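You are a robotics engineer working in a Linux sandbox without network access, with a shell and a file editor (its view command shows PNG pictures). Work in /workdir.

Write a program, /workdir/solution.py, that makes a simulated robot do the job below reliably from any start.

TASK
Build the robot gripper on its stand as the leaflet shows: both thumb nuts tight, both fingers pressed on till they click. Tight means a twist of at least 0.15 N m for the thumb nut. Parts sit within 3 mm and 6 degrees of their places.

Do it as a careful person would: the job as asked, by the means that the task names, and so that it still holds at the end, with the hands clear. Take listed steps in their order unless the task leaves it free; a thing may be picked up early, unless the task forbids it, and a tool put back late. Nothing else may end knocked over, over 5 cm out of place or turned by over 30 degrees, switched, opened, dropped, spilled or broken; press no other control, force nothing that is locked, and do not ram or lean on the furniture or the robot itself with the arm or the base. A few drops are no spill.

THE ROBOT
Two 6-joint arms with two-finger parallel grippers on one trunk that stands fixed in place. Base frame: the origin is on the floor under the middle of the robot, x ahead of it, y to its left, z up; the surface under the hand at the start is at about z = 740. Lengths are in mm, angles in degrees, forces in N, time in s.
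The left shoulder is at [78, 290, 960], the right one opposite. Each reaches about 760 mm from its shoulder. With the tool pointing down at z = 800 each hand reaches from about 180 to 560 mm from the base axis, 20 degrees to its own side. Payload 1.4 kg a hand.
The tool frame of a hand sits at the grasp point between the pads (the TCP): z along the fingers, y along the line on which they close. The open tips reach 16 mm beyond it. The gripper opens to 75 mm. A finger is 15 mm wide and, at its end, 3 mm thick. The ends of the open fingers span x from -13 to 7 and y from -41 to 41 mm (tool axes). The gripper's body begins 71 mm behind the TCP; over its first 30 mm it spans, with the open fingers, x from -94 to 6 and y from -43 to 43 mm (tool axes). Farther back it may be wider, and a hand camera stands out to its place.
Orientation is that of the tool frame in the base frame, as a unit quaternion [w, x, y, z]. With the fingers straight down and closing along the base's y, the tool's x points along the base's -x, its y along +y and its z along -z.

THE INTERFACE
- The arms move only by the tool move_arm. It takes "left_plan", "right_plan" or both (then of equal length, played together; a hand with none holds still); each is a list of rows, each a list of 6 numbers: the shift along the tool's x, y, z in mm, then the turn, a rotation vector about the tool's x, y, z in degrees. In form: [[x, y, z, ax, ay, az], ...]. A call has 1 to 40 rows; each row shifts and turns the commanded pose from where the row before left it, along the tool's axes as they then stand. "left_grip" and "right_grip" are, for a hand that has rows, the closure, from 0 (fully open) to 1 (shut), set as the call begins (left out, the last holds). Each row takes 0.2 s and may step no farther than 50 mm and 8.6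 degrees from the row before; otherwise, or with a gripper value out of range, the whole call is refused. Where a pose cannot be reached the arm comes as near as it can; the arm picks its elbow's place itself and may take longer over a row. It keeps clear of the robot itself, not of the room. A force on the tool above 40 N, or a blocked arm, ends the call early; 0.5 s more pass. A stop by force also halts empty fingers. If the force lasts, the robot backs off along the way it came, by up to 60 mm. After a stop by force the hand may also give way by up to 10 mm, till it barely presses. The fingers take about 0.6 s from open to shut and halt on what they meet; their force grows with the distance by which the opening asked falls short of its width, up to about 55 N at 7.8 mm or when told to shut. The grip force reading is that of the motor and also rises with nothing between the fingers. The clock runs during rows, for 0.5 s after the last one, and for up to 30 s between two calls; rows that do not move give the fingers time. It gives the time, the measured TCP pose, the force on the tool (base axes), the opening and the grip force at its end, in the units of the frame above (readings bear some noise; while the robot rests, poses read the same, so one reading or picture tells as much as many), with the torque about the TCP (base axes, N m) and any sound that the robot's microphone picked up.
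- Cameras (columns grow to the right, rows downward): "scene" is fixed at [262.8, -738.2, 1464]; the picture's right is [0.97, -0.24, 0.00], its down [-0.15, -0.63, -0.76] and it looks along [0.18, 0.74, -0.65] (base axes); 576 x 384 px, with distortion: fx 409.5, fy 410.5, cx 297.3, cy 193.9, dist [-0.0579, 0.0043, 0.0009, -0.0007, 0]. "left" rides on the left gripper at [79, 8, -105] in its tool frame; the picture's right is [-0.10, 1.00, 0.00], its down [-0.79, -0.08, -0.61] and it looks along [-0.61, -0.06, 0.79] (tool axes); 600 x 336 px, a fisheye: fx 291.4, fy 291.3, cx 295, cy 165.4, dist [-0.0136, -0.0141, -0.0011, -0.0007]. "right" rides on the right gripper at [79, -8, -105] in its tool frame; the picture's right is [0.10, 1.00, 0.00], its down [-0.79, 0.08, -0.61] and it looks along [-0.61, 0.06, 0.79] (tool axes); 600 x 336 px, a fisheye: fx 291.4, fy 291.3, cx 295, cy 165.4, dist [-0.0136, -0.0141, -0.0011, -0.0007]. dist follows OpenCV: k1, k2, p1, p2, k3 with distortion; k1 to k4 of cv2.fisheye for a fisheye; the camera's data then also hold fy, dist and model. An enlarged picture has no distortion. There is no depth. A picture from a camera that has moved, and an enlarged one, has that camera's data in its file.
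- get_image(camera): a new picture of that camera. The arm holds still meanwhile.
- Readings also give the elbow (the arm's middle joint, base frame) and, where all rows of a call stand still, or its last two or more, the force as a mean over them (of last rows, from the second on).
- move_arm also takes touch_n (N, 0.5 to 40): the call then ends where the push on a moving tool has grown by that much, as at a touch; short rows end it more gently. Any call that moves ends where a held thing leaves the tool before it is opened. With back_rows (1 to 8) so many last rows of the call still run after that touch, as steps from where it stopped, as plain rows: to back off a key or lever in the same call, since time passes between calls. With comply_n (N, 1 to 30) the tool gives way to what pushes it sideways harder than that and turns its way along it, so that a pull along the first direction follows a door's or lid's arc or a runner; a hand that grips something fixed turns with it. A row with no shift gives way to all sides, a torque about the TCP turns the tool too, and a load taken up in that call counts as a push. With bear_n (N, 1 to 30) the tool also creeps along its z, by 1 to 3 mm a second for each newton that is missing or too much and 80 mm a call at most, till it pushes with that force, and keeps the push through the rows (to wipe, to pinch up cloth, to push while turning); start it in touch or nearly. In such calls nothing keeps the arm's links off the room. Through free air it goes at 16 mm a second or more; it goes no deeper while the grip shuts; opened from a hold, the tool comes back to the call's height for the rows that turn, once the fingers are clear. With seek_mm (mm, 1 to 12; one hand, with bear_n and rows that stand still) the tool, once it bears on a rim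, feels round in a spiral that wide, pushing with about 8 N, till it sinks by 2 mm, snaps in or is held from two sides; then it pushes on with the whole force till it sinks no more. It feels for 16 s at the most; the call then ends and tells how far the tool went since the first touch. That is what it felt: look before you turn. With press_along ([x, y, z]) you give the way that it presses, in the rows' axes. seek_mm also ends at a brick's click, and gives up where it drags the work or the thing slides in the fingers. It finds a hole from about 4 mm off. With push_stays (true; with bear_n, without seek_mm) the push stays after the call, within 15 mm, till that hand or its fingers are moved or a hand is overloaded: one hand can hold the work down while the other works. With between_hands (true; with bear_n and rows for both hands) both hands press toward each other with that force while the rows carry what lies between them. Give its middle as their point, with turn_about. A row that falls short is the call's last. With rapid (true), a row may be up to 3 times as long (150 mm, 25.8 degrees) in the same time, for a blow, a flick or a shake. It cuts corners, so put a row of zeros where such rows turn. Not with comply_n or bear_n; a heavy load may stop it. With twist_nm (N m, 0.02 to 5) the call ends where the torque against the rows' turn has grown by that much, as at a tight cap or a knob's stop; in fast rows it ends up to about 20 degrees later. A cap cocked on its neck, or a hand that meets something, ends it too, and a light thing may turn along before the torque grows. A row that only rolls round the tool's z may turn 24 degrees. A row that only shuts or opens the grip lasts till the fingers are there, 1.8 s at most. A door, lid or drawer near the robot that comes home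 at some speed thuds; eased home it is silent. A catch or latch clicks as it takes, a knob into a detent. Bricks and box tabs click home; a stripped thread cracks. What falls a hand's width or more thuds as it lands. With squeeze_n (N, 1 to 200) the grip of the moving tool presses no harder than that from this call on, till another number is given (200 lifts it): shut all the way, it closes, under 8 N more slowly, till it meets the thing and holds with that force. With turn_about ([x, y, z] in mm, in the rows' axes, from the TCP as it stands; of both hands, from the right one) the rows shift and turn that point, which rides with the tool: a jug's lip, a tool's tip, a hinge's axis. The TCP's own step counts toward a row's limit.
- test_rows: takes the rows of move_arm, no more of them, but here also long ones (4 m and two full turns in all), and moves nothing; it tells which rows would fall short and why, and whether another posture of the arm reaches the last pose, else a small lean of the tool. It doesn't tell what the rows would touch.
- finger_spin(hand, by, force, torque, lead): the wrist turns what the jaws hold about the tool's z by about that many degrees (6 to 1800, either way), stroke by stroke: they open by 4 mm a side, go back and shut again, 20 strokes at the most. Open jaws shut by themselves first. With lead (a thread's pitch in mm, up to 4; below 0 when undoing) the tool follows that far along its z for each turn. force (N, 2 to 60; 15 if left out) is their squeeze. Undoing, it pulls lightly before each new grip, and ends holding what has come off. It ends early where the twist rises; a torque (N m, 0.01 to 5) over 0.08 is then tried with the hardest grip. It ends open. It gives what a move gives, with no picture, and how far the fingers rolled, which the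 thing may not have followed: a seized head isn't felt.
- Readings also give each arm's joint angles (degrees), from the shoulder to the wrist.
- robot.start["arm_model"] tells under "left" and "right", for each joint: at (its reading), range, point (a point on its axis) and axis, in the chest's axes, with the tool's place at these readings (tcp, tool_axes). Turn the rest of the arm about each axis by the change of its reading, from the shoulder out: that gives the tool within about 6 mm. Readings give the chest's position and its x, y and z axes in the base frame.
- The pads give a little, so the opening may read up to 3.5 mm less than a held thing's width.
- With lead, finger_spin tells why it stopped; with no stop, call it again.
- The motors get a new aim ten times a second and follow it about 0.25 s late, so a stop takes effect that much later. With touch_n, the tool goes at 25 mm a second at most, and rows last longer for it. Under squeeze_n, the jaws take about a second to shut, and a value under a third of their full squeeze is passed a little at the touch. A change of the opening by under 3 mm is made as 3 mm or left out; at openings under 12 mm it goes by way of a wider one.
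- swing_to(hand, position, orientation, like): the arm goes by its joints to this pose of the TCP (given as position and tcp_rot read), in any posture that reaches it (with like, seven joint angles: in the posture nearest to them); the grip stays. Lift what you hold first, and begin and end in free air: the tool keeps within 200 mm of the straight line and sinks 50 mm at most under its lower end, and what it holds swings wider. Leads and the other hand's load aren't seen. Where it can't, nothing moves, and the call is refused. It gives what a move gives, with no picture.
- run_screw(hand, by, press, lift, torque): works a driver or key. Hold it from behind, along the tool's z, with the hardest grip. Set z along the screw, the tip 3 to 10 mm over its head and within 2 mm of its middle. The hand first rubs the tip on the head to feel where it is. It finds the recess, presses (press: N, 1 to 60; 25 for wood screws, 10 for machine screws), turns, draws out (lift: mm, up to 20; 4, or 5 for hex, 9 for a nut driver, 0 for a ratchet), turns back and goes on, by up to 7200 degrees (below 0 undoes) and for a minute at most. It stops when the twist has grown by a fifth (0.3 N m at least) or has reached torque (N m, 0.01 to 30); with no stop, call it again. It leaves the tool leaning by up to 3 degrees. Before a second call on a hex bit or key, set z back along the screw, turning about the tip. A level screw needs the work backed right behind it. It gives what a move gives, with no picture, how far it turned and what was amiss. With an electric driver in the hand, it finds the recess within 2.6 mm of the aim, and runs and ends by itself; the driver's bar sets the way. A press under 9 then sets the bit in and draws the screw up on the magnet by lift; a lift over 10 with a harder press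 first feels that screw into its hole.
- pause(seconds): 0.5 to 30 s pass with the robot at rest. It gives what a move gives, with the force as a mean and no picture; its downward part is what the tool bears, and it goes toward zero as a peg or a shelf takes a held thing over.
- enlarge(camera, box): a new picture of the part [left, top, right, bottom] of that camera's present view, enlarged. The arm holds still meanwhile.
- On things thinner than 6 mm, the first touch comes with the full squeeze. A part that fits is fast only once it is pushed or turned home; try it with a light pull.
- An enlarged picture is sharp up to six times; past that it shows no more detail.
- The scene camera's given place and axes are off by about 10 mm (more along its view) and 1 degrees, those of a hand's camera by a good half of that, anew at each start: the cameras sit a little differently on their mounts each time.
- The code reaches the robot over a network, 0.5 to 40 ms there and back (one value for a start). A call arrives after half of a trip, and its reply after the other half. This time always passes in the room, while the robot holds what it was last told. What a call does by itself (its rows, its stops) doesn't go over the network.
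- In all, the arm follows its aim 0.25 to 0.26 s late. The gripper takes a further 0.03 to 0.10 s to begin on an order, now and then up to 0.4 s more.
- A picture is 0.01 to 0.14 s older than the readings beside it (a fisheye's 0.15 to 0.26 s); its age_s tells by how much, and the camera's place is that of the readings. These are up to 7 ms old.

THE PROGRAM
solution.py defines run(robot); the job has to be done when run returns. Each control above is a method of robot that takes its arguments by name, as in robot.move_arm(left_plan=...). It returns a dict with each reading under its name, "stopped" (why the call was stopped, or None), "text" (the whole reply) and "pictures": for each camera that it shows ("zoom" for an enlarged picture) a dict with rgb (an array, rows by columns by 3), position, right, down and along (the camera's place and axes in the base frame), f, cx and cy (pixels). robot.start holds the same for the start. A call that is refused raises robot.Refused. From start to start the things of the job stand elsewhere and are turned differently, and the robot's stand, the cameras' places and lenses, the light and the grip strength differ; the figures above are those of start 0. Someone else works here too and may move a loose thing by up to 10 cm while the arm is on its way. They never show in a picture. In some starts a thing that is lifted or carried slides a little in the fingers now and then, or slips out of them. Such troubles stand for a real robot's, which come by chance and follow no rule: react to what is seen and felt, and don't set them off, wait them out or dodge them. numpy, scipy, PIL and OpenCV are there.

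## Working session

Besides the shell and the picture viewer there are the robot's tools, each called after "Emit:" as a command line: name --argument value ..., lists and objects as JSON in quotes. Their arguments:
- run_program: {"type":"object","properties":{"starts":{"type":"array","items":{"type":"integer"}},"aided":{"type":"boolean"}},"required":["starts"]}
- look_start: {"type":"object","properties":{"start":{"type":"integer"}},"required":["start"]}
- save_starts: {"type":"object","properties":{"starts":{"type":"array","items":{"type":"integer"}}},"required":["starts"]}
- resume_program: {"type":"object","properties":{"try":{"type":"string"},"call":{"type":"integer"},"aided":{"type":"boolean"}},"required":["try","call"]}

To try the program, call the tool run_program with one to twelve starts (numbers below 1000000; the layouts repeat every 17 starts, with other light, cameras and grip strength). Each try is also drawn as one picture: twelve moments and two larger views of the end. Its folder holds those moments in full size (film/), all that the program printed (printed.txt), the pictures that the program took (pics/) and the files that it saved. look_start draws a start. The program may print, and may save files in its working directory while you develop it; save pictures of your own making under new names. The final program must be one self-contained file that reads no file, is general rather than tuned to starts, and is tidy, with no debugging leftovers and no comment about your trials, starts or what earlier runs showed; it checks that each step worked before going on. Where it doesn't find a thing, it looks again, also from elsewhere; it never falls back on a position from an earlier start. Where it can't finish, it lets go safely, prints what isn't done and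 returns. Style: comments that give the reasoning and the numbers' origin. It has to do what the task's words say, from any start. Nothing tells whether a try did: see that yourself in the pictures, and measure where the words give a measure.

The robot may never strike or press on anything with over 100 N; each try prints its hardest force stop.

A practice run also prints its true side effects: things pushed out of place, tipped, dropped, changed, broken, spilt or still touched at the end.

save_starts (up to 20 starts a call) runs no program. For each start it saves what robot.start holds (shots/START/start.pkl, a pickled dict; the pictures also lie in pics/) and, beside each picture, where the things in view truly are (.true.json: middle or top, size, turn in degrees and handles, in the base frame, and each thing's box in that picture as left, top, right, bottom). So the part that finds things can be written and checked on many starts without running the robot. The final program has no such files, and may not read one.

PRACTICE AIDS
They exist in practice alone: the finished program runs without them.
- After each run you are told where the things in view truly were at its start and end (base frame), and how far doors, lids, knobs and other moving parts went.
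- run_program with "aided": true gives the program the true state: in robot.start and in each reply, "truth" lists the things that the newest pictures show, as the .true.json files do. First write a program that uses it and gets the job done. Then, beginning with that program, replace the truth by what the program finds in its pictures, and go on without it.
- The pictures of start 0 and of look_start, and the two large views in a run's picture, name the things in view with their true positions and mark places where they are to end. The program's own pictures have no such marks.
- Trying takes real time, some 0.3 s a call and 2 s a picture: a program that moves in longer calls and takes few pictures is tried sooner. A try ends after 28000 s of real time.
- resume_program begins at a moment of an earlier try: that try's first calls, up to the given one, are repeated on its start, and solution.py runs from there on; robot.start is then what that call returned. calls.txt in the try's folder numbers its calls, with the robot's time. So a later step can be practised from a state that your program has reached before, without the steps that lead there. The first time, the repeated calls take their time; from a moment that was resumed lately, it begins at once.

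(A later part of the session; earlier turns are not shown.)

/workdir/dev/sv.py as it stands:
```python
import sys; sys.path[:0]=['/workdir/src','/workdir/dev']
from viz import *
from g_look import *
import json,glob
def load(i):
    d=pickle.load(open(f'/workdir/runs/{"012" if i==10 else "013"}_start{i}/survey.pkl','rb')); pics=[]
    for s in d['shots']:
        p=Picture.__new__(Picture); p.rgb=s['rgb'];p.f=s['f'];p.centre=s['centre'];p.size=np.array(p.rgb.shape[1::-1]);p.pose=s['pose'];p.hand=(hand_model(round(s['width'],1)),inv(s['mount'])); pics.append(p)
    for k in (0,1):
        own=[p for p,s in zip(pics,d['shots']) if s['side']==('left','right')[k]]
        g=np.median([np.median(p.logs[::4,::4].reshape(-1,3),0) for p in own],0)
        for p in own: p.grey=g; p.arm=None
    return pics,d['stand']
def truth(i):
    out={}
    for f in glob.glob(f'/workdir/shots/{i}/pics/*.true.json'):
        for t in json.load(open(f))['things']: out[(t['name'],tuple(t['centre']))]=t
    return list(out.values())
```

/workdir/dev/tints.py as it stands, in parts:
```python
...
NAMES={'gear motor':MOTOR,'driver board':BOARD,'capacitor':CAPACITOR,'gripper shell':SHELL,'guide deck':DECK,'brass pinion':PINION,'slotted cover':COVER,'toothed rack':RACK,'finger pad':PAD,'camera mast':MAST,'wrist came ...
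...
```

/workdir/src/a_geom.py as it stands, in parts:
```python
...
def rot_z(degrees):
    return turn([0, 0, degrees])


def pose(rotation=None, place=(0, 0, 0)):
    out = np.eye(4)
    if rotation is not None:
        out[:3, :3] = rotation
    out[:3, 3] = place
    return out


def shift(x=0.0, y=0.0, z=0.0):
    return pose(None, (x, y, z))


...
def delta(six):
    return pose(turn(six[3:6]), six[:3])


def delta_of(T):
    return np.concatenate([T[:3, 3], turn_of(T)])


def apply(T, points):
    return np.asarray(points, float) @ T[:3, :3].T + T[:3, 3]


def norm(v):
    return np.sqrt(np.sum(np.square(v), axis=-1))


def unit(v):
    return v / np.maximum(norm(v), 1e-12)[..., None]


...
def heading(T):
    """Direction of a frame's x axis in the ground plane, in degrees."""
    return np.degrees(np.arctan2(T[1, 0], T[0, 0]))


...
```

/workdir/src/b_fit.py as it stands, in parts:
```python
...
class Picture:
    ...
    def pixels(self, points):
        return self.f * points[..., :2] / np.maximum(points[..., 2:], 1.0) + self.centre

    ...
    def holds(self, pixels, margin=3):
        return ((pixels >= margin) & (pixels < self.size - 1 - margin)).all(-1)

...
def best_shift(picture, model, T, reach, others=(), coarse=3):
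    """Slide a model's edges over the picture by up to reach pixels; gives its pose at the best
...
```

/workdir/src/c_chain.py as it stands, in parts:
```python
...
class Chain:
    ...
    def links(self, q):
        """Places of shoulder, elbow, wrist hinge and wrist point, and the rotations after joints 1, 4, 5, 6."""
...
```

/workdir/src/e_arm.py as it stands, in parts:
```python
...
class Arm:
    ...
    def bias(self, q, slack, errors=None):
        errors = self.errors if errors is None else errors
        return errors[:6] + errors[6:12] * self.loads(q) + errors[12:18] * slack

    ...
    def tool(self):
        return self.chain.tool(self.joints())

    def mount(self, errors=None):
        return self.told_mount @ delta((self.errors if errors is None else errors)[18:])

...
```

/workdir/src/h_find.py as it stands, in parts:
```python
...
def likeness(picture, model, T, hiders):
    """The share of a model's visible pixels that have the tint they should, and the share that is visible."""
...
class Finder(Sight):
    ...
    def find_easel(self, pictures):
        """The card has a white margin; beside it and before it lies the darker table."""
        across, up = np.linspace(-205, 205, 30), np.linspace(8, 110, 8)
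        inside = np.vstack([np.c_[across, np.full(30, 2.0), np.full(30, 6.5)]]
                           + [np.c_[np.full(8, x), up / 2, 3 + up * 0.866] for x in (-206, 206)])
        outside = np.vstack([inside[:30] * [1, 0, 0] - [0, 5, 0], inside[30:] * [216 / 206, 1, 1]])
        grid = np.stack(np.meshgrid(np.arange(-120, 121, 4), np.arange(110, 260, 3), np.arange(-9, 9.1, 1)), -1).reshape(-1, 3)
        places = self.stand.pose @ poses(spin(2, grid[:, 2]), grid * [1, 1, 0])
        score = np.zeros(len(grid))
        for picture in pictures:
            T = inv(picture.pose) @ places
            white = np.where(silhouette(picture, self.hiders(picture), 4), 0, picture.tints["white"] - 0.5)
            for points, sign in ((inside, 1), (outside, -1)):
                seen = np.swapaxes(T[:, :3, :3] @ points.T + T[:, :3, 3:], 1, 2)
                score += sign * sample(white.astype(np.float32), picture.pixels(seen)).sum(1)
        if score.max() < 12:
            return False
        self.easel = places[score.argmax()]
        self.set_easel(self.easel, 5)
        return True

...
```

```bash
cd /workdir; sed -i 's/np.arange(-120, 121, 4), np.arange(110, 260, 3), np.arange(-9, 9.1, 1))/np.arange(-120, 121, 5), np.arange(110, 260, 4), np.arange(-9, 9.1, 1.2))/' src/h_find.py; (python dev/dettest.py 10 0 1 2 3 | sed 's/np.float64//g' > tmp/a.txt &  python dev/dettest.py 4 5 6 7 8 | sed 's/np.float64//g' > tmp/b.txt; wait); cat tmp/a.txt tmp/b.txt
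```

```text
== 10 True [ -5. 190.] 4.2 0.5
time 26.0 missing [] left 75
   off shell [533. 282. 762.] [-9. 10. -1.] 1
   off deck [312. 284. 747.] [-9.  6. -1.] 1
   off pinion [280.  45. 750.] [-2.  6.  0.] 0
   off thumb nut [ 298. -146.  750.] [1. 7. 1.] 0
   off capacitor [322. 116. 755.] [-4.  6.  0.] 0
   off motor [ 358. -224.  770.] [-0.  8.  1.] 0
   off rack [412. 107. 758.] [-4.  8.  1.] 1
   off finger [351. -36. 748.] [100. 314.  -0.] -94
   off driver board [541. 187. 763.] [-8. 16. -1.] 1
   off mast [545. 136. 775.] [-6. 16. -1.] 1
   off rack [557. -54. 757.] [0. 5. 0.] -178
   off finger pad [ 556. -445.  753.] [2. 8. 0.] -1
   off cover [ 524. -304.  757.] [ 5. 10. -4.] 1
   off thumb nut [ 416. -332.  749.] [2. 7. 0.] 0
   off finger pad [ 353. -366.  754.] [3. 5. 1.] -1
  acc [(0.38, 'pinion', 0.4), (0.39, 'finger', 0), ((0.4), 'motor', 0.21), (0.41, 'shell', (0.47)), (0.46, 'rack', 0), (0.49, 'holder', 0), (0.53, 'finger pad', 0.09), (0.54, 'rack', (0.14)), (0.57, 'finger pad', 0.13), ((0.63), 'camera', (0.41)), (0.66, 'holder', 0), (0.72, 'shell', (0.43)), (0.72, 'thumb nut', 0.1), (0.73, 'camera', (0.41)), (0.74, 'thumb nut', 0.11), (0.79, 'motor', 0.32), (0.8, 'capacitor', 0), (0.8, 'deck', 0.41), (0.82, 'finger', 0), (0.91, 'rest', 0.46), (0.92, 'shell', 0.42)]
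  rej [(2, 'grey', '-', ('shell', 0.27)), (2, 'grey', '-', ('shell', 0.36)), (3, 'orange', 'driver board', ('finger', 0.24)), (3, 'wood', 'driver board', ('holder', 0.34)), (3, 'grey', '-', ('shell', (0.25))), (4, 'orange', 'driver board', ('finger', 0.23)), (4, 'wood', 'driver board', ('holder', 0.33)), (6, 'orange', '-', ('finger', 0.23)), (7, 'black', '-', ('motor', 0.34)), (9, 'grey', '-', ('shell', 0.34)), (13, 'grey', '-', ('rack', (0.36))), (17, 'grey', '-', ('rack', (0.28)))] 180
== 0 True [-40. 162.] 5.4 0.3
time 22.3 missing [] left 67
   off rack [418. 505. 755.] [-11.  16.  -2.] 1
   off rack [617. 463. 755.] [-14.  20.  -2.] 1
   off driver board [560. 236. 760.] [-5. 17. -4.] 2
   off mast [551. 186. 772.] [-3. 17. -4.] 2
   off shell [549. 364. 758.] [-7. 16. -5.] 1
   off motor [414. 183. 767.] [-3. 12. -2.] 0
   off deck [414. 315. 744.] [-4. 14. -4.] 1
   off finger [425.  53. 746.] [-1.  5. -2.] -1
   off finger [ 338. -169.  746.] [ -88. -217.   -2.] 91
   off pinion [419. -20. 749.] [ 1. 11. -1.] 0
   off capacitor [284.  68. 754.] [ 0.  6. -1.] 0
   off finger pad [352. -46. 751.] [ 4.  5. -2.] 4
   off thumb nut [553. -98. 748.] [ 1. 24. -1.] 0
   off finger pad [ 432. -354.  752.] [ 7.  3. -1.] 2
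   off cover [ 631. -326.  757.] [ 7.  9. -4.] 2
   off thumb nut [ 555. -116.  748.] [ 3.  6. -1.] 0
   off camera [ 497. -233.  750.] [ 6.  7. -2.] 3
  acc [(0.41, 'pinion', 0.34), (0.44, 'motor', (0.08)), (0.45, 'rest', (0.23)), (0.5, 'thumb nut', 0.08), (0.53, 'camera', (0.43)), ((0.54), 'rack', 0.15), (0.61, 'finger pad', 0.19), (0.63, 'finger pad', 0.16), ((0.63), 'rack', 0.13), (0.63, 'thumb nut', 0.08), (0.67, 'holder', 0), (0.7, 'rest', 0.29), (0.71, 'shell', 0.53), (0.73, 'motor', 0.32), (0.75, 'thumb nut', 0.1), (0.76, 'finger', 0), (0.78, 'finger', 0), (0.79, 'finger', 0), (0.81, 'finger pad', 0.17), (0.83, 'capacitor', 0), (0.86, 'finger', 0), (0.87, 'deck', 0.47), (0.93, 'thumb nut', 0.09), (0.93, 'thumb nut', 0.13)]
  rej [(1, 'grey', '-', ('shell', 0.32)), (2, 'grey', 'gripper shell', ('rest', 0.3)), (7, 'grey', 'camera mast', ('rack', (0.28))), (9, 'orange', '-', ('finger', 0.26)), (11, 'grey', '-', ('shell', 0.27)), (12, 'grey', '-', ('rest', 0.31)), (14, 'grey', '-', ('shell', (0.29))), (17, 'grey', '-', ('rest', 0.32))] 157
== 1 True [ 25. 190.] -3.0 0.3
time 22.4 missing [] left 64
   off rack [380. 433. 756.] [22. -1. -1.] -2
   off shell [677. 226. 759.] [ 16. -10.  -4.] -1
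   off deck [285. 279. 746.] [17. -2. -2.] -2
   off rack [380. 428. 756.] [22. -6. -1.] -2
   off driver board [492. 107. 762.] [ 18. -10.  -2.] -1
   off mast [471.  60. 774.] [ 17. -10.  -2.] -1
   off thumb nut [489. -94. 747.] [10. -9. -2.] 0
   off thumb nut [ 543. -120.  747.] [  8. -14.  -2.] 0
   off camera [ 341. -521.  750.] [  1. -10.  -2.] -1
   off cover [ 546. -469.  759.] [  1. -14.  -2.] -1
   off finger [ 539. -256.  744.] [272.  46.  -4.] 72
   off finger pad [ 350. -275.  752.] [ 6. -9. -1.] 0
   off finger [ 273. -311.  746.] [ 6. -9. -2.] -4
   off capacitor [ 364. -211.  753.] [  8. -11.  -2.] 0
   off motor [ 294. -214.  767.] [ 8. -9. -2.] 0
   off pinion [ 234. -100.  748.] [ 9. -4. -2.] 0
   off finger pad [ 307. -134.  751.] [ 9. -5. -2.] -10
  acc [(0.39, 'pinion', 0.34), (0.41, 'deck', 0.26), (0.49, 'holder', 0), (0.51, 'finger pad', 0.15), (0.56, 'rack', 0.15), (0.58, 'thumb nut', 0.08), ((0.59), 'camera', 0.39), (0.61, 'rack', (0.15)), (0.64, 'rack', 0.2), (0.67, 'capacitor', 0), (0.68, 'shell', (0.26)), ((0.69), 'camera', (0.23)), (0.74, 'finger', 0), (0.76, 'motor', (0.15)), (0.76, 'thumb nut', 0.12), (0.8, 'finger pad', 0.09), (0.8, 'thumb nut', 0.14), (0.81, 'finger', 0), ((0.83), 'rest', 0.36), (0.89, 'deck', 0.51)]
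  rej [(2, 'grey', '-', ('shell', (0.25))), (2, 'grey', '-', ('rack', 0.23)), (7, 'grey', '-', ('rack', 0.36)), (9, 'grey', '-', ('rest', (0.26))), (11, 'grey', '-', ('rack', 0.23)), (11, 'grey', '-', ('shell', 0.27)), (11, 'grey', '-', ('shell', 0.31)), (15, 'grey', 'toothed rack', ('rack', 0.32)), (17, 'grey', '-', ('shell', 0.36))] 148
== 2 True [ 10. 194.] -4.2 0.3
time 19.8 missing ['capacitor'] left 50
   off pinion [383. 504. 750.] [-5.  6.  0.] 0
   off deck [453. 383. 747.] [ 0.  7. -1.] 0
   off driver board [532. 201. 762.] [ 3. 10. -2.] 1
   off mast [559. 158. 774.] [ 4. 11. -2.] 1
   off motor [596. 282. 769.] [ 1. 11. -0.] 0
   off shell [659. 403. 760.] [ 2. 11. -3.] 0
   off rack [403. 244. 757.] [2. 7. 0.] 1
   off finger [270. 194. 748.] [ 2.  6. -0.] 1
   off finger [374. 123. 748.] [106. -65.  -0.] -158
   off thumb nut [412. -46. 749.] [7. 7. 0.] 0
   off camera [ 289. -111.  752.] [8. 4. 0.] 2
   off finger pad [319.  16. 753.] [7. 6. 0.] -5
   off finger pad [ 540. -227.  753.] [11.  7.  0.] -1
   off rack [558.  23. 757.] [8. 5. 0.] 1
   off cover [ 606. -275.  758.] [ 9.  6. -3.] 1
   off thumb nut [ 432. -168.  749.] [12.  6.  0.] 0
  acc [((0.37), 'rack', 0), (0.37, 'shell', 0.26), (0.38, 'finger pad', 0.17), (0.44, 'pinion', 0.36), (0.49, 'rest', 0.08), ((0.51), 'rack', 0), (0.54, 'holder', 0), (0.59, 'rack', 0), (0.63, 'finger pad', 0.25), (0.64, 'finger pad', 0.16), (0.67, 'motor', 0.33), (0.68, 'camera', 0.65), (0.7, 'rack', (0.09)), (0.7, 'thumb nut', 0.12), (0.74, 'deck', 0.55), (0.75, 'finger pad', 0.36), (0.78, 'finger', 0), (0.79, 'deck', 0.45), (0.79, 'finger', 0), ((0.81), 'rest', 0.4), (0.81, 'thumb nut', 0.12), (0.87, 'shell', 0.4), (0.99, 'thumb nut', 0.12)]
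  rej [(1, 'grey', '-', ('rack', 0.25)), (2, 'grey', 'gripper shell', ('shell', 0.27)), (2, 'grey', '-', ('shell', 0.24)), (4, 'orange', '-', ('finger', 0.28)), (7, 'grey', 'slotted cover', ('rack', 0.24)), (11, 'grey', '-', ('shell', 0.23)), (12, 'grey', '-', ('rest', (0.25)))] 130
== 3 True [ 55. 194.] -3.0 0.3
time 20.9 missing [] left 73
   off rack [294. 399. 757.] [ 18. -13.   0.] -2
   off shell [620. 247. 760.] [ 17. -21.  -3.] -2
   off deck [424. 316. 747.] [ 17. -19.  -1.] -2
   off rack [462. 142. 757.] [ 15. -19.   0.] -2
   off pinion [331. -18. 750.] [  8. -15.   0.] 0
   off capacitor [445.  22. 755.] [ 11. -20.   0.] 0
   off camera [350. 138. 752.] [ 14. -16.  -0.] -2
   off motor [375. -76. 769.] [  6. -17.   0.] 0
   off driver board [599. 101. 763.] [ 15. -25.  -1.] -2
   off mast [595.  50. 775.] [ 13. -25.  -1.] -2
   off thumb nut [ 255. -409.  749.] [-10. -17.   0.] 0
   off cover [ 567. -451.  760.] [ -7. -28.  -1.] -2
   off thumb nut [ 539. -337.  749.] [ -3. -24.  -0.] 0
   off finger [ 507. -162.  748.] [203. -20.  -0.] 165
   off finger pad [ 354. -367.  753.] [ -4. -18.   0.] -1
   off finger [ 304. -162.  748.] [ -0. -20.  -0.] 0
   off finger pad [ 297. -225.  753.] [  2. -11.   0.] -2
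  acc [(0.37, 'rack', 0), (0.37, 'rest', 0.31), (0.4, 'rack', 0), (0.42, 'shell', 0.26), (0.47, 'holder', 0), (0.48, 'pinion', 0.42), (0.52, 'finger', 0), (0.52, 'finger pad', 0.12), (0.64, 'rack', 0.14), (0.64, 'rack', 0.16), (0.65, 'finger pad', 0.09), (0.67, 'finger', 0), (0.67, 'finger', 0), (0.73, 'deck', 0.45), (0.74, 'camera', (0.38)), (0.74, 'thumb nut', 0.08), (0.75, 'deck', 0.41), (0.75, 'finger pad', 0.12), (0.77, 'motor', 0.39), (0.78, 'capacitor', 0), ((0.84), 'rest', 0.41), (0.91, 'shell', (0.44)), (0.92, 'thumb nut', 0.09)]
  rej [(1, 'grey', '-', ('deck', 0.23)), (2, 'grey', '-', ('shell', (0.26))), (2, 'grey', '-', ('shell', 0.29)), (3, 'grey', '-', ('rest', 0.33)), (3, 'grey', '-', ('shell', 0.33)), (4, 'grey', '-', ('rack', 0.24)), (5, 'black', 'guide deck', ('finger pad', (0.27))), (8, 'grey', '-', ('rest', 0.34)), (9, 'orange', '-', ('finger', (0.33))), (10, 'grey', '-', ('shell', 0.25)), (15, 'orange', 'gripper finger', ('finger', 0.24)), (15, 'grey', '-', ('shell', (0.31))), (16, 'orange', 'gripper finger', ('finger', 0.3)), (16, 'orange', 'gripper finger', ('finger', 0.27))] 165
== 4 True [-60. 206.] 1.8 0.4
time 29.9 missing [] left 67
   off deck [450. 397. 750.] [-1. -6.  2.] -1
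   off shell [626. 326. 764.] [-5. -6.  1.] -1
   off cover [650. 326. 763.] [153. 756.   2.] -17
   off finger [492. 140. 750.] [-22. 433.   2.] -125
   off capacitor [467.  35. 757.] [-3. -5.  2.] 0
   off driver board [514. 142. 766.] [-1. -6.  2.] 0
   off mast [484. 101. 778.] [-1. -6.  2.] 0
   off motor [400. -20. 771.] [-4. -4.  2.] 0
   off finger pad [ 544. -147.  755.] [201. -92.   2.] 12
   off thumb nut [ 288. -400.  751.] [-15.  -7.   2.] 0
   off finger pad [ 311. -470.  755.] [-16.  -6.   2.] -1
   off finger [ 508. -302.  748.] [-6. -9. -0.] 2
   off camera [ 557. -154.  754.] [ -6. -11.   2.] -1
   off thumb nut [ 406. -266.  751.] [-9. -8.  2.] 0
  acc [(0.39, 'holder', 0), (0.4, 'finger', 0), (0.4, 'shell', 0.37), (0.42, 'rack', 0), (0.43, 'shell', 0.21), (0.47, 'finger pad', 0.16), (0.47, 'rack', 0.1), (0.5, 'rest', 0.2), (0.51, 'finger pad', 0.36), (0.51, 'rack', 0.15), ((0.53), 'rest', 0.35), (0.59, 'camera', 0.43), (0.59, 'finger pad', 0.19), (0.61, 'pinion', 0.4), ((0.64), 'deck', (0.42)), (0.67, 'rack', 0.1), ((0.68), 'rest', 0.3), (0.7, 'finger', 0), (0.71, 'thumb nut', 0.09), (0.72, 'finger', 0), (0.74, 'motor', (0.3)), (0.74, 'rest', 0.47), (0.75, 'finger', 0), (0.78, 'finger pad', 0.15), (0.79, 'thumb nut', 0.1), (0.82, 'deck', 0.44), ((0.85), 'rest', 0.45), (0.9, 'capacitor', 0)]
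  rej [(2, 'black', '-', ('finger pad', (0.24))), (2, 'grey', '-', ('shell', 0.26)), (5, 'wood', '-', ('holder', 0.23)), (5, 'black', '-', ('finger pad', 0.34)), (6, 'orange', 'camera mast', ('finger', (0.34))), (8, 'orange', 'driver board', ('finger', 0.28)), (8, 'grey', '-', ('rack', 0.28)), (9, 'black', '-', ('finger pad', (0.25))), (10, 'black', '-', ('camera', 0.27)), (10, 'black', 'finger pad', ('finger pad', 0.35)), (11, 'grey', '-', ('rack', 0.24)), (12, 'grey', '-', ('rest', (0.28))), (15, 'grey', '-', ('shell', (0.28))), (16, 'brass', 'thumb nut', ('thumb nut', 0.35)), (16, 'grey', '-', ('rack', 0.31))] 191
== 5 True [ 30. 202.] -3.0 0.3
time 25.2 missing [] left 66
   off deck [317. 506. 747.] [-12.   8.  -1.] 2
   off shell [390. 484. 763.] [-68. 153.   0.] -2
   off capacitor [438. 466. 755.] [-10.  17.  -0.] 0
   off driver board [559. 229. 762.] [ 4. 23. -2.] 3
   off mast [586. 185. 774.] [ 6. 23. -2.] 3
   off finger [379. 235. 747.] [  7. 264.  -1.] -76
   off thumb nut [419. 257. 749.] [ 2. 13.  0.] 0
   off motor [250. 166. 769.] [6. 5. 0.] 0
   off rack [256. 264. 757.] [ 1.  5. -0.] 3
   off finger [390. -20. 748.] [18.  9. -0.] 3
   off finger pad [ 374. -198.  754.] [25. 10.  1.] 48
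   off rack [260. 263. 757.] [5. 4. 0.] 3
   off camera [ 556. -160.  752.] [25. 16.  0.] 9
   off cover [ 459. -200.  761.] [26. 14.  0.] 3
   off finger pad [ 721. -234.  753.] [19. 23.  0.] 2
   off thumb nut [511. -56. 749.] [18. 12.  0.] 0
  acc [((0.4), 'rack', (0.08)), (0.41, 'shell', 0.38), (0.44, 'rack', 0), (0.49, 'finger pad', 0.31), ((0.5), 'rest', (0.18)), (0.56, 'holder', 0), (0.57, 'camera', 0.33), (0.63, 'pinion', 0.37), (0.65, 'shell', 0.38), (0.65, 'thumb nut', 0.08), (0.69, 'finger', 0), (0.69, 'finger pad', 0.16), (0.71, 'rack', (0.28)), (0.72, 'thumb nut', 0.1), (0.75, 'capacitor', 0), (0.77, 'deck', 0.36), (0.78, 'finger', 0), (0.79, 'motor', (0.3)), (0.82, 'thumb nut', 0.16), (0.86, 'shell', (0.45))]
  rej [(1, 'black', '-', ('finger pad', 0.27)), (2, 'grey', '-', ('rest', 0.31)), (3, 'orange', 'driver board', ('finger', (0.25))), (6, 'grey', 'toothed rack', ('rack', 0.33)), (7, 'orange', 'thumb nut', ('finger', 0.3)), (7, 'brass', 'thumb nut', ('thumb nut', 0.24)), (11, 'grey', '-', ('rack', 0.24)), (12, 'grey', '-', ('shell', 0.25)), (12, 'grey', '-', ('rest', 0.31)), (13, 'grey', 'slotted cover', ('shell', 0.32)), (16, 'grey', '-', ('rack', 0.32)), (17, 'black', 'wrist camera', ('camera', (0.28)))] 160
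== 6 True [ 90. 198.] -4.2 0.3
time 31.0 missing [] left 88
   off finger pad [205. 829. 757.] [-348.  816.    4.] 37
   off deck [509. 477. 752.] [-30.  21.   4.] 2
   off rack [419. 621. 761.] [-35.  21.   4.] 2
   off shell [885. 646. 767.] [570. 295.   4.] 19
   off capacitor [551. 150. 758.] [-20.  22.   3.] 0
   off driver board [553. 372. 764.] [-25.  21.   0.] 3
   off mast [535. 324. 775.] [-22.  19.  -1.] 3
   off rack [735. 251. 761.] [385.  43.   4.] -61
   off pinion [411. 210. 754.] [-19.  15.   4.] 0
   off motor [478. 234. 773.] [-22.  18.   4.] 0
   off finger [ 227. -120.  752.] [-7.  7.  4.] 4
   off finger [358. -42. 752.] [124.  85.   4.] 68
   off thumb nut [229.  10. 753.] [-11.   6.   4.] 0
   off thumb nut [225. -61. 753.] [-9.  7.  4.] 0
   off camera [361.  74. 756.] [-15.  14.   4.] 1
   off finger pad [533.  25. 757.] [-20.  12.   4.] 2
   off cover [ 508. -204.  763.] [-6. 13.  2.] 2
  acc [(0.37, 'deck', 0.18), (0.38, 'shell', 0.34), (0.4, 'rack', 0), (0.41, 'deck', 0.33), ((0.42), 'motor', (0.07)), (0.45, 'rest', 0.24), (0.48, 'finger pad', 0.21), (0.48, 'shell', (0.25)), (0.54, 'rack', 0), (0.55, 'finger pad', 0.22), (0.56, 'finger pad', 0.13), (0.56, 'rest', 0.25), (0.57, 'finger pad', 0.13), (0.57, 'rack', 0), (0.58, 'finger pad', 0.29), (0.63, 'holder', 0), (0.64, 'pinion', 0.43), (0.69, 'finger', 0), (0.69, 'rack', 0), (0.7, 'camera', (0.39)), (0.7, 'finger', 0), (0.72, 'thumb nut', (0.05)), (0.74, 'camera', (0.4)), (0.76, 'thumb nut', 0.1), (0.79, 'rack', 0.24), (0.81, 'capacitor', 0), (0.81, 'motor', 0.12), (0.9, 'shell', 0.56)]
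  rej [(0, 'black', '-', ('finger pad', (0.23))), (0, 'grey', '-', ('shell', 0.32)), (1, 'grey', 'toothed rack', ('rack', (0.24))), (2, 'wood', 'driver board', ('holder', 0.26)), (2, 'grey', 'guide deck', ('rest', 0.35)), (2, 'grey', '-', ('shell', 0.35)), (2, 'grey', '-', ('shell', 0.34)), (3, 'orange', '-', ('finger', (0.28))), (3, 'black', 'gear motor', ('finger pad', 0.27)), (3, 'black', 'guide deck', ('finger pad', 0.25)), (3, 'grey', '-', ('shell', 0.3)), (4, 'grey', 'gripper shell', ('rack', (0.3))), (4, 'grey', 'gripper shell', ('rack', 0.35)), (4, 'grey', '-', ('rack', 0.24)), (6, 'black', 'finger pad', ('finger pad', 0.34)), (7, 'grey', '-', ('rest', 0.28)), (8, 'black', '-', ('motor', 0.23)), (12, 'grey', '-', ('rest', (0.33))), (12, 'grey', '-', ('rest', (0.23))), (14, 'black', 'finger pad', ('finger pad', 0.35)), (15, 'grey', 'gripper finger', ('rest', 0.24)), (15, 'grey', '-', ('rack', (0.26))), (17, 'grey', '-', ('rest', 0.3))] 201
== 7 True [ 45. 174.] 1.8 0.3
time 18.4 missing ['pinion'] left 47
   off driver board [635. 174. 762.] [-10.  10.  -2.] 0
   off mast [628. 124. 774.] [-10.  11.  -2.] 0
   off thumb nut [555. 288. 749.] [ 29. 600.  -0.] 0
   off deck [507. 136. 747.] [-9.  6. -1.] 0
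   off rack [400. 247. 757.] [-9.  5. -0.] 0
   off rack [320. 236. 757.] [-8.  4.  0.] 0
   off motor [401. -43. 769.] [-8.  6. -0.] 0
   off finger [687.  -3. 747.] [-8. 10. -1.] 0
   off finger [ 639. -196.  747.] [ -56. -183.   -1.] 65
   off finger pad [ 532. -242.  753.] [-1.  5. -0.] -6
   off finger pad [ 597. -305.  753.] [-1.  6. -0.] -2
   off capacitor [334. -65. 755.] [-6.  5. -0.] 0
  acc [(0.37, 'rack', 0), (0.37, 'thumb nut', 0.03), (0.39, 'thumb nut', 0.25), (0.45, 'shell', 0.29), (0.46, 'deck', 0.23), (0.48, 'finger pad', 0.12), (0.53, 'finger pad', 0.16), (0.55, 'finger', 0), (0.55, 'holder', 0), (0.56, 'shell', 0.22), (0.57, 'motor', 0.49), (0.6, 'rack', 0.2), (0.64, 'finger', 0), (0.66, 'thumb nut', 0.06), (0.68, 'capacitor', 0), (0.7, 'camera', (0.35)), (0.7, 'shell', 0.54), (0.76, 'shell', (0.25)), (0.77, 'thumb nut', 0.11), ((0.81), 'rest', 0.39), (0.82, 'thumb nut', 0.09), (0.86, 'thumb nut', 0.1)]
  rej [(3, 'brass', 'brass pinion', ('pinion', 0.35)), (3, 'black', '-', ('finger pad', 0.23)), (3, 'grey', '-', ('shell', 0.25)), (8, 'black', '-', ('finger pad', (0.25))), (8, 'grey', 'guide deck', ('rest', 0.31)), (11, 'grey', 'slotted cover', ('shell', 0.31)), (11, 'grey', '-', ('rack', (0.35))), (14, 'grey', '-', ('rest', (0.26))), (16, 'grey', '-', ('rack', 0.33))] 140
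== 8 True [-60. 186.] 1.8 0.3
time 23.8 missing [] left 71
   off deck [301. 402. 748.] [-7.  7.  0.] 0
   off rack [193. 388. 757.] [-10.  13.   0.] 3
   off driver board [435. 157. 762.] [-4. 10. -2.] 0
   off mast [437. 106. 775.] [-4.  9. -1.] 0
   off shell [434. 355. 762.] [-7.  8. -1.] 0
   off rack [196. 382. 758.] [-7.  7.  1.] 0
   off capacitor [503. -20. 755.] [-1.  8. -0.] 0
   off motor [ 532. -166.  769.] [-2.  6. -0.] 0
   off pinion [532. 140. 749.] [-4. 14. -1.] 0
   off finger pad [ 430. -438.  753.] [ 3.  5. -0.] 1
   off cover [ 603. -337.  761.] [ 1.  6. -0.] 1
   off finger [ 369. -227.  748.] [ 128. -231.   -0.] -123
  acc [((0.37), 'shell', (0.15)), (0.4, 'motor', 0.2), (0.41, 'rack', 0.08), ((0.45), 'rack', 0.21), (0.51, 'pinion', 0.34), (0.52, 'holder', 0), (0.55, 'finger pad', 0.06), (0.56, 'thumb nut', 0.07), (0.58, 'motor', 0.31), (0.59, 'finger pad', 0.17), ((0.61), 'shell', 0.33), (0.62, 'rack', 0.22), (0.63, 'rack', 0), (0.67, 'finger pad', 0.13), (0.69, 'finger pad', 0.12), (0.7, 'camera', (0.27)), ((0.74), 'deck', 0.61), (0.74, 'finger', 0), (0.76, 'camera', 0.21), (0.77, 'deck', 0.43), (0.78, 'motor', 0.3), (0.79, 'rest', 0.31), (0.8, 'rest', 0.33), (0.81, 'capacitor', 0), (0.84, 'thumb nut', 0.09), (0.85, 'shell', (0.38))]
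  rej [(1, 'grey', 'gripper shell', ('shell', 0.31)), (3, 'grey', '-', ('rest', (0.23))), (3, 'grey', '-', ('shell', (0.25))), (5, 'grey', '-', ('shell', 0.28)), (6, 'grey', '-', ('shell', (0.29))), (7, 'brass', 'brass pinion', ('thumb nut', 0.29)), (8, 'grey', '-', ('shell', 0.28)), (10, 'grey', '-', ('shell', 0.23)), (11, 'grey', '-', ('shell', 0.23)), (12, 'grey', '-', ('rest', (0.23))), (12, 'grey', '-', ('rack', 0.31)), (13, 'orange', '-', ('finger', 0.36)), (16, 'grey', '-', ('rack', 0.32)), (17, 'black', 'gear motor', ('motor', (0.29)))] 155
```

```bash
cd /workdir; cat > dev/calan3.py <<'E'
from sv import *
from h_find import *
from tints import NAMES
class R: pass
OBS={}
for i in range(9):
    pics,stand=load(i); tr=truth(i); d=pickle.load(open(f'runs/013_start{i}/survey.pkl','rb'))
    G=stand@inv(pose(rot_z(-90),stand[:3,3]))
    obs=[]
    for p,s in zip(pics,d['shots']):
        for t in tr:
            k=NAMES[t['name']]
            if k not in (MOTOR,CAPACITOR,SHELL,DECK,COVER,PAD,NUT,CAMERA): continue
            W=pose(rot_z(t['yaw']),t['centre'][:2]+[t['foot_top_z'][0]]); T=inv(p.pose)@G@W
            if not p.holds(p.pixels(apply(T,k.model.middle)),40): continue
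            T,_=best_shift(p,k.model,T,70,[p.hand]); f=fit([(p,k.model,lambda _:[p.hand])],lambda v:[T@delta(v)],[3,3,3,1,1,3],reaches=(9,5,3)); T=T@delta(f.values)
            a,b=likeness(p,k.model,T,[p.hand])
            if f.share*a>0.62 and b>0.8: obs.append((s['side'],s['read'],s['slack'],unit(apply(T,k.model.middle)),apply(W,k.model.middle)))
    OBS[i]=obs; print(i,[sum(o[0]==s for o in obs) for s in ('left','right')])
pickle.dump(OBS,open('tmp/obs.pkl','wb'))
E
python dev/calan3.py
cat > dev/calan4.py <<'E'
from sv import *
class R: pass
OBS=pickle.load(open('tmp/obs.pkl','rb'))
def solve(i,extra,sd):
    d=pickle.load(open(f'runs/013_start{i}/survey.pkl','rb')); d.pop('shots'); r=R(); r.start=d['start']; arms=[Arm(r,s) for s in ('left','right')]
    n=24+len(extra); nom=[(a.chain.upper,a.chain.fore,a.chain.neck,a.chain.hand.copy(),a.chain.shoulder) for a in arms]
    def res(v,parts=False):
        out=[v[:-3]]; st=pose(rot_z(-90+v[-1]),(d['stand'][0,3]+50*v[-3],d['stand'][1,3]+50*v[-2],740)); P=[];S=[]
        for k,a in enumerate(arms):
            e=USUAL_ERRORS+sd*v[k*n:k*n+24]; x=extra*v[k*n+24:k*n+n]; B=shift(*a.chain.foot)@delta(np.r_[x[:5],0])@shift(*-a.chain.foot); m=a.mount(e)
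            c=a.chain; c.upper,c.fore,c.neck,c.hand,c.shoulder=nom[k][0]+x[5],nom[k][1]+x[6],nom[k][2]+x[7],nom[k][3]+x[8:11],nom[k][4]
            cam=lambda q,s:B@a.chain.tool(q+a.bias(q,s,e))@m
            own=[s for s in d['sight'] if s[0]==a.side]; C=cam(np.array([s[1] for s in own]),np.array([s[2] for s in own]))
            S+=[s[4]@delta_of(inv(c@s[3])@st)/1.6 for s,c in zip(own,C)]
            out+=[s[2]@delta_of(inv(m@s[1])) for s in d['jaws'] if s[0]==a.side]
            own=[o for o in OBS[i] if o[0]==a.side]; C=cam(np.array([s[1] for s in own]),np.array([s[2] for s in own]))
            for o,c in zip(own,C): w=apply(inv(c),o[4]); P.append((w-o[3]*norm(w))[:2]/1.0)
        if parts: return np.concatenate(S).std().round(2),np.median(norm(np.array(P))).round(2),st
        return np.concatenate(out+S+P)
    f=least_squares(res,np.zeros(2*n+3),loss='soft_l1',f_scale=2.,max_nfev=12); v=f.x
    s=res(v,True); print(i,round(f.cost),s[:2],(s[2][:2,3]-d['stand'][:2,3]).round(),round(heading(s[2]),1))
    return [np.r_[USUAL_ERRORS+sd*v[k*n:k*n+24],extra*v[k*n+24:k*n+n]] for k in (0,1)]
mode=sys.argv[1]
extra={'a':np.zeros(11)+1e-3,'b':np.array([10,10,5,1,1,3,3,3,3,3,3.])}[mode]
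X=np.array([e for i in range(9) for e in solve(i,extra,ERROR_SPREAD)])
print('mean',X.mean(0)); print('sd',X.std(0))
if mode=='b': print(X[:,[0,1,2,3,4,5,24,25,26,27,28]])
E
python dev/calan4.py a > tmp/a.txt & python dev/calan4.py b > tmp/b.txt; wait; cat tmp/a.txt tmp/b.txt | sed 's/np.float64//g'
```

```text
0 [5, 9]
1 [4, 10]
2 [9, 7]
3 [6, 11]
4 [5, 10]
5 [5, 3]
6 [12, 1]
7 [4, 10]
8 [2, 14]
0 186 ((1.73), (1.63)) [-1. -9.] -89.6
1 336 ((1.92), (4.23)) [-5.  7.] -90.2
2 262 ((2.31), (2.38)) [-4. -8.] -90.0
3 443 ((3.16), (4.62)) [-4. 16.] -90.2
4 258 ((1.47), (2.62)) [2. 7.] -90.0
5 607 ((5.08), (4.73)) [ -5. -15.] -90.2
6 488 ((2.82), (7.58)) [ 7. -8.] -88.6
7 107 ((1.2), (1.96)) [ 1. -4.] -89.7
8 120 ((1.2), (2.4)) [ 1. -3.] -89.7
mean [-0.2  -0.13 -0.77 -0.33 -0.11  0.22 -0.    0.37  0.63  1.29  0.66 -0.   -0.17 -0.05  0.01 -0.04 -0.12 -0.11  0.34 -2.67  0.59 -0.13  0.03 -0.1   0.   -0.    0.   -0.
 -0.   -0.    0.   -0.   -0.    0.   -0.  ]
sd [0.74 1.03 0.96 2.3  1.26 1.81 0.   0.27 0.39 0.57 2.05 0.   0.02 0.03 0.03 0.04 0.04 0.02 3.05 3.13 7.58 0.46 0.33 0.29 0.   0.   0.   0.   0.   0.   0.   0.   0.
 0.   0.  ]
0 50 ((0.9), (0.82)) [ -2. -12.] -89.9
1 186 ((1.02), (0.84)) [-8.  9.] -90.0
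2 43 ((0.77), (0.88)) [-7. -8.] -90.1
3 61 ((0.95), (0.87)) [-10.  21.] -90.0
4 101 ((0.48), (0.49)) [2. 7.] -89.8
5 381 ((3.38), (3.77)) [ -4. -16.] -90.4
6 142 ((0.9), (1.07)) [ 17. -16.] -90.1
7 56 ((0.75), (0.79)) [ 3. -7.] -89.8
8 26 ((0.54), (0.56)) [ 0. -6.] -90.0
mean [-0.06 -0.09 -0.51 -0.43 -0.25  0.4   0.    0.41  0.66  1.13  1.16 -0.   -0.17 -0.05 -0.01 -0.03 -0.11 -0.11  0.22 -3.    1.16 -0.01 -0.02 -0.05  0.17 -0.49 -1.64 -0.
 -0.66 -0.32 -0.21  0.4  -0.36  0.3  -1.61]
sd [0.47 0.21 0.24 2.4  1.36 1.81 0.   0.07 0.13 0.15 0.58 0.   0.01 0.01 0.01 0.02 0.01 0.01 3.26 3.38 8.34 0.36 0.28 0.26 9.21 3.62 1.58 0.28 0.31 0.85 0.6  0.68 0.77
 1.07 1.46]
[[ -0.24  -0.07  -0.23   0.85  -0.01  -2.65   5.52  -3.19   0.25   0.44  -0.84]
 [ -0.06  -0.13  -0.47  -1.97  -0.6    0.22  -6.05  -2.02  -0.2   -0.33  -0.63]
 [  0.62  -0.17  -0.83  -3.47   1.27  -2.76 -14.17  -1.09  -1.21   0.1   -0.64]
 [  0.36  -0.53  -0.41  -1.03   2.57   0.9   -4.25   4.07  -3.18   0.07  -0.33]
 [  0.03  -0.25  -0.4   -1.37  -0.4    0.55  -2.95   0.58  -0.29   0.23  -0.36]
 [ -0.68  -0.23  -0.55  -2.42  -1.76   0.76  -8.55  -3.06  -0.18  -0.29  -0.56]
 [ -0.68  -0.25  -1.13  -4.02  -3.08   1.31 -17.3    8.24  -2.52   0.31  -0.27]
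 [  0.92   0.41  -0.52   0.4    2.43  -2.15   2.74   4.42  -3.23   0.16  -1.36]
 [ -0.2   -0.1   -0.1   -0.09  -0.39   1.15  -0.85   0.79  -3.53   0.2   -0.92]
 [  0.24  -0.04  -0.64   2.59   0.68   0.84   9.69  -0.19  -3.33  -0.16  -0.76]
 [ -0.95  -0.08  -0.4   -0.75  -1.62   4.76   4.41   1.5    0.4   -0.42   0.03]
 [  0.47  -0.33  -0.9   -5.05  -0.21  -1.99  -8.42  -4.42  -0.32   0.22  -0.4 ]
 [ -0.13   0.04  -0.45   5.26  -0.51   1.07  23.92   1.45  -4.19  -0.16  -0.94]
 [ -0.17  -0.15  -0.42   0.32  -1.49   2.22   2.88  -8.21  -1.21  -0.62  -0.76]
 [ -0.6    0.02  -0.42   1.73  -1.07   0.54   6.1   -0.52   0.27   0.41  -0.49]
 [ -0.05  -0.06  -0.29  -0.16  -0.45   0.18   2.4   -2.51  -0.8   -0.1   -0.87]
 [  0.02   0.24  -0.37   1.36   0.42   0.36   6.41  -1.51  -2.19   0.01  -0.81]
 [  0.01   0.14  -0.59   0.05  -0.34   1.9    1.51  -3.18  -3.99  -0.1   -0.88]]
```

```bash
cd /workdir; cat > dev/calan5.py <<'E'
from sv import *
class R: pass
OBS=pickle.load(open('tmp/obs.pkl','rb'))
def solve(i,extra,sd,useparts=True):
    d=pickle.load(open(f'runs/013_start{i}/survey.pkl','rb')); d.pop('shots'); r=R(); r.start=d['start']; arms=[Arm(r,s) for s in ('left','right')]
    n=24+len(extra)
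    def res(v,parts=False):
        out=[v[:-3]]; st=pose(rot_z(-90+v[-1]),(d['stand'][0,3]+50*v[-3],d['stand'][1,3]+50*v[-2],740)); P=[];S=[]
        for k,a in enumerate(arms):
            e=USUAL_ERRORS+sd*v[k*n:k*n+24]; x=(extra*v[k*n+24:k*n+n]).reshape(-1,3); m=a.mount(e)
            def cam(q,s):
                q=q+a.bias(q,s,e); T=a.chain.tool(q); t=a.chain.links(q)[1]
                T[:,:3,3]+=x[0]+sum(t[j]@x[j+1] for j in range(4)); return T@m
            own=[s for s in d['sight'] if s[0]==a.side]; C=cam(np.array([s[1] for s in own]),np.array([s[2] for s in own]))
            S+=[s[4]@delta_of(inv(c@s[3])@st)/1.6 for s,c in zip(own,C)]
            out+=[s[2]@delta_of(inv(m@s[1])) for s in d['jaws'] if s[0]==a.side]
            own=[o for o in OBS[i] if o[0]==a.side]; C=cam(np.array([s[1] for s in own]),np.array([s[2] for s in own]))
            for o,c in zip(own,C): w=apply(inv(c),o[4]); P.append((w-o[3]*norm(w))[:2]/1.0)
        if parts: return np.concatenate(S).std().round(2),np.median(norm(np.array(P))).round(2),st
        return np.concatenate(out+S+P)
    f=least_squares(res,np.zeros(2*n+3),loss='soft_l1',f_scale=2.,max_nfev=12); v=f.x
    s=res(v,True); print(i,round(f.cost),s[:2],(s[2][:2,3]-d['stand'][:2,3]).round(),round(heading(s[2]),1))
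    return [np.r_[USUAL_ERRORS+sd*v[k*n:k*n+24],extra*v[k*n+24:k*n+n]] for k in (0,1)]
if __name__=='__main__':
    X=np.array([e for i in (0,1,2,3,4,6,7,8) for e in solve(i,np.full(15,10.),ERROR_SPREAD)])
    np.set_printoptions(precision=1,linewidth=200)
    print(X[:,list(range(6))+list(range(24,39))])
E
python dev/calan5.py | sed 's/np.float64//g'
```

```text
0 100 ((1.32), (1.3)) [ -2. -12.] -89.9
1 242 ((1.2), (1.22)) [-9.  9.] -90.1
2 432 ((3.27), (2.17)) [-4. -8.] -90.0
3 85 ((1.16), (1.47)) [-9. 21.] -90.0
4 150 ((1.14), (1.0)) [3. 7.] -89.9
6 129 ((1.29), (1.67)) [ 16. -19.] -90.0
7 42 ((0.75), (0.73)) [ 2. -7.] -89.9
8 233 ((1.69), (1.97)) [-0. -4.] -89.9
[[ -0.3  -0.2  -0.3   0.7   0.7  -3.    7.6  -1.4   1.4   0.5  -0.1   1.4   0.6  -0.1   0.8   0.6  -5.5  -1.1   2.4  -0.5  -1.1]
 [ -0.2  -0.2  -0.6  -2.   -0.2  -0.1  -2.6  -2.3   0.1  -2.3   0.3   0.1   0.8   0.3   2.    0.8   2.5  -2.5  -1.1  -0.4  -2.5]
 [  0.6  -0.2  -0.7  -3.5   1.5  -3.2 -11.2  -0.1   0.3  -2.2  -0.3   0.3   0.1  -0.3   0.7   0.1  -2.4  -1.2  -1.   -0.3  -1.2]
 [  0.3  -0.4  -0.5  -1.3   2.3   0.7  -3.6   3.4   0.   -1.1  -0.    0.    0.7  -0.    0.9   0.7   0.7  -3.1  -2.7  -2.3  -3.1]
 [ -0.1  -0.1  -0.4  -1.4  -0.1   0.3   0.   -0.3   0.9   0.3  -0.1   0.9  -0.5  -0.1  -0.2  -0.5  -0.8  -0.3   1.2  -1.7  -0.3]
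 [ -0.2  -0.1  -0.4  -1.9  -0.6   0.9   0.5   0.8  -0.3   0.7   0.6  -0.3  -0.7   0.6   0.7  -0.7   2.    1.   -1.1   1.4   1. ]
 [ -0.7  -0.2  -1.2  -3.8  -2.5   0.9 -14.7   9.9  -0.6  -1.5  -0.9  -0.6   0.6  -0.9   1.1   0.6  -3.   -1.1  -0.4  -2.3  -1.1]
 [  0.7  -0.3  -0.5   0.2   2.8  -2.1   6.8   4.4   0.2  -1.6  -0.    0.2   1.1  -0.    2.7   1.1   3.9  -1.7   0.1  -1.4  -1.7]
 [ -0.1  -0.2  -0.4  -0.2   0.2   0.8   2.6   1.9  -0.3  -2.2   0.3  -0.3   0.2   0.3   0.5   0.2  -3.6  -1.3  -1.7  -1.7  -1.3]
 [  0.1  -0.2  -0.7   2.4   1.1   0.6  12.4  -0.9  -0.7  -0.9   0.4  -0.7   0.9   0.4   2.4   0.9   2.7  -1.5  -0.3  -0.9  -1.5]
 [ -0.4  -0.1   0.1   4.1  -0.3   1.   20.3   0.2   1.7   7.4  -1.2   1.7   2.6  -1.2  -1.4   2.6   0.7   1.5   2.7   1.3   1.5]
 [ -0.5  -0.   -0.4  -0.3  -1.1   1.4   2.5  -3.8   0.3  -1.3  -0.8   0.3   1.5  -0.8   1.2   1.5   0.5  -2.4  -1.2   1.5  -2.4]
 [ -0.4   0.1  -0.4   1.7  -0.5   0.4  10.3  -0.8  -0.4  -3.6   0.8  -0.4  -0.2   0.8   2.7  -0.2  -4.2  -2.4  -0.6   0.8  -2.4]
 [ -0.1  -0.3  -0.6   0.8  -0.1   0.3   5.6  -2.7  -2.9  -4.7  -0.1  -2.9  -0.4  -0.1   2.2  -0.4   2.3  -2.8   0.2   1.2  -2.8]
 [ -0.3   0.   -0.    0.5   0.4   0.4   2.8  -0.5   1.    1.    0.7   1.    0.1   0.7  -0.9   0.1   0.7   1.4  -5.9   0.6   1.4]
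 [ -0.3  -0.1  -0.2  -0.8  -0.2   1.3   0.8  -1.3   0.4  -0.1   0.2   0.4   0.5   0.2  -0.2   0.5   1.1  -0.4   0.4   1.1  -0.4]]
```

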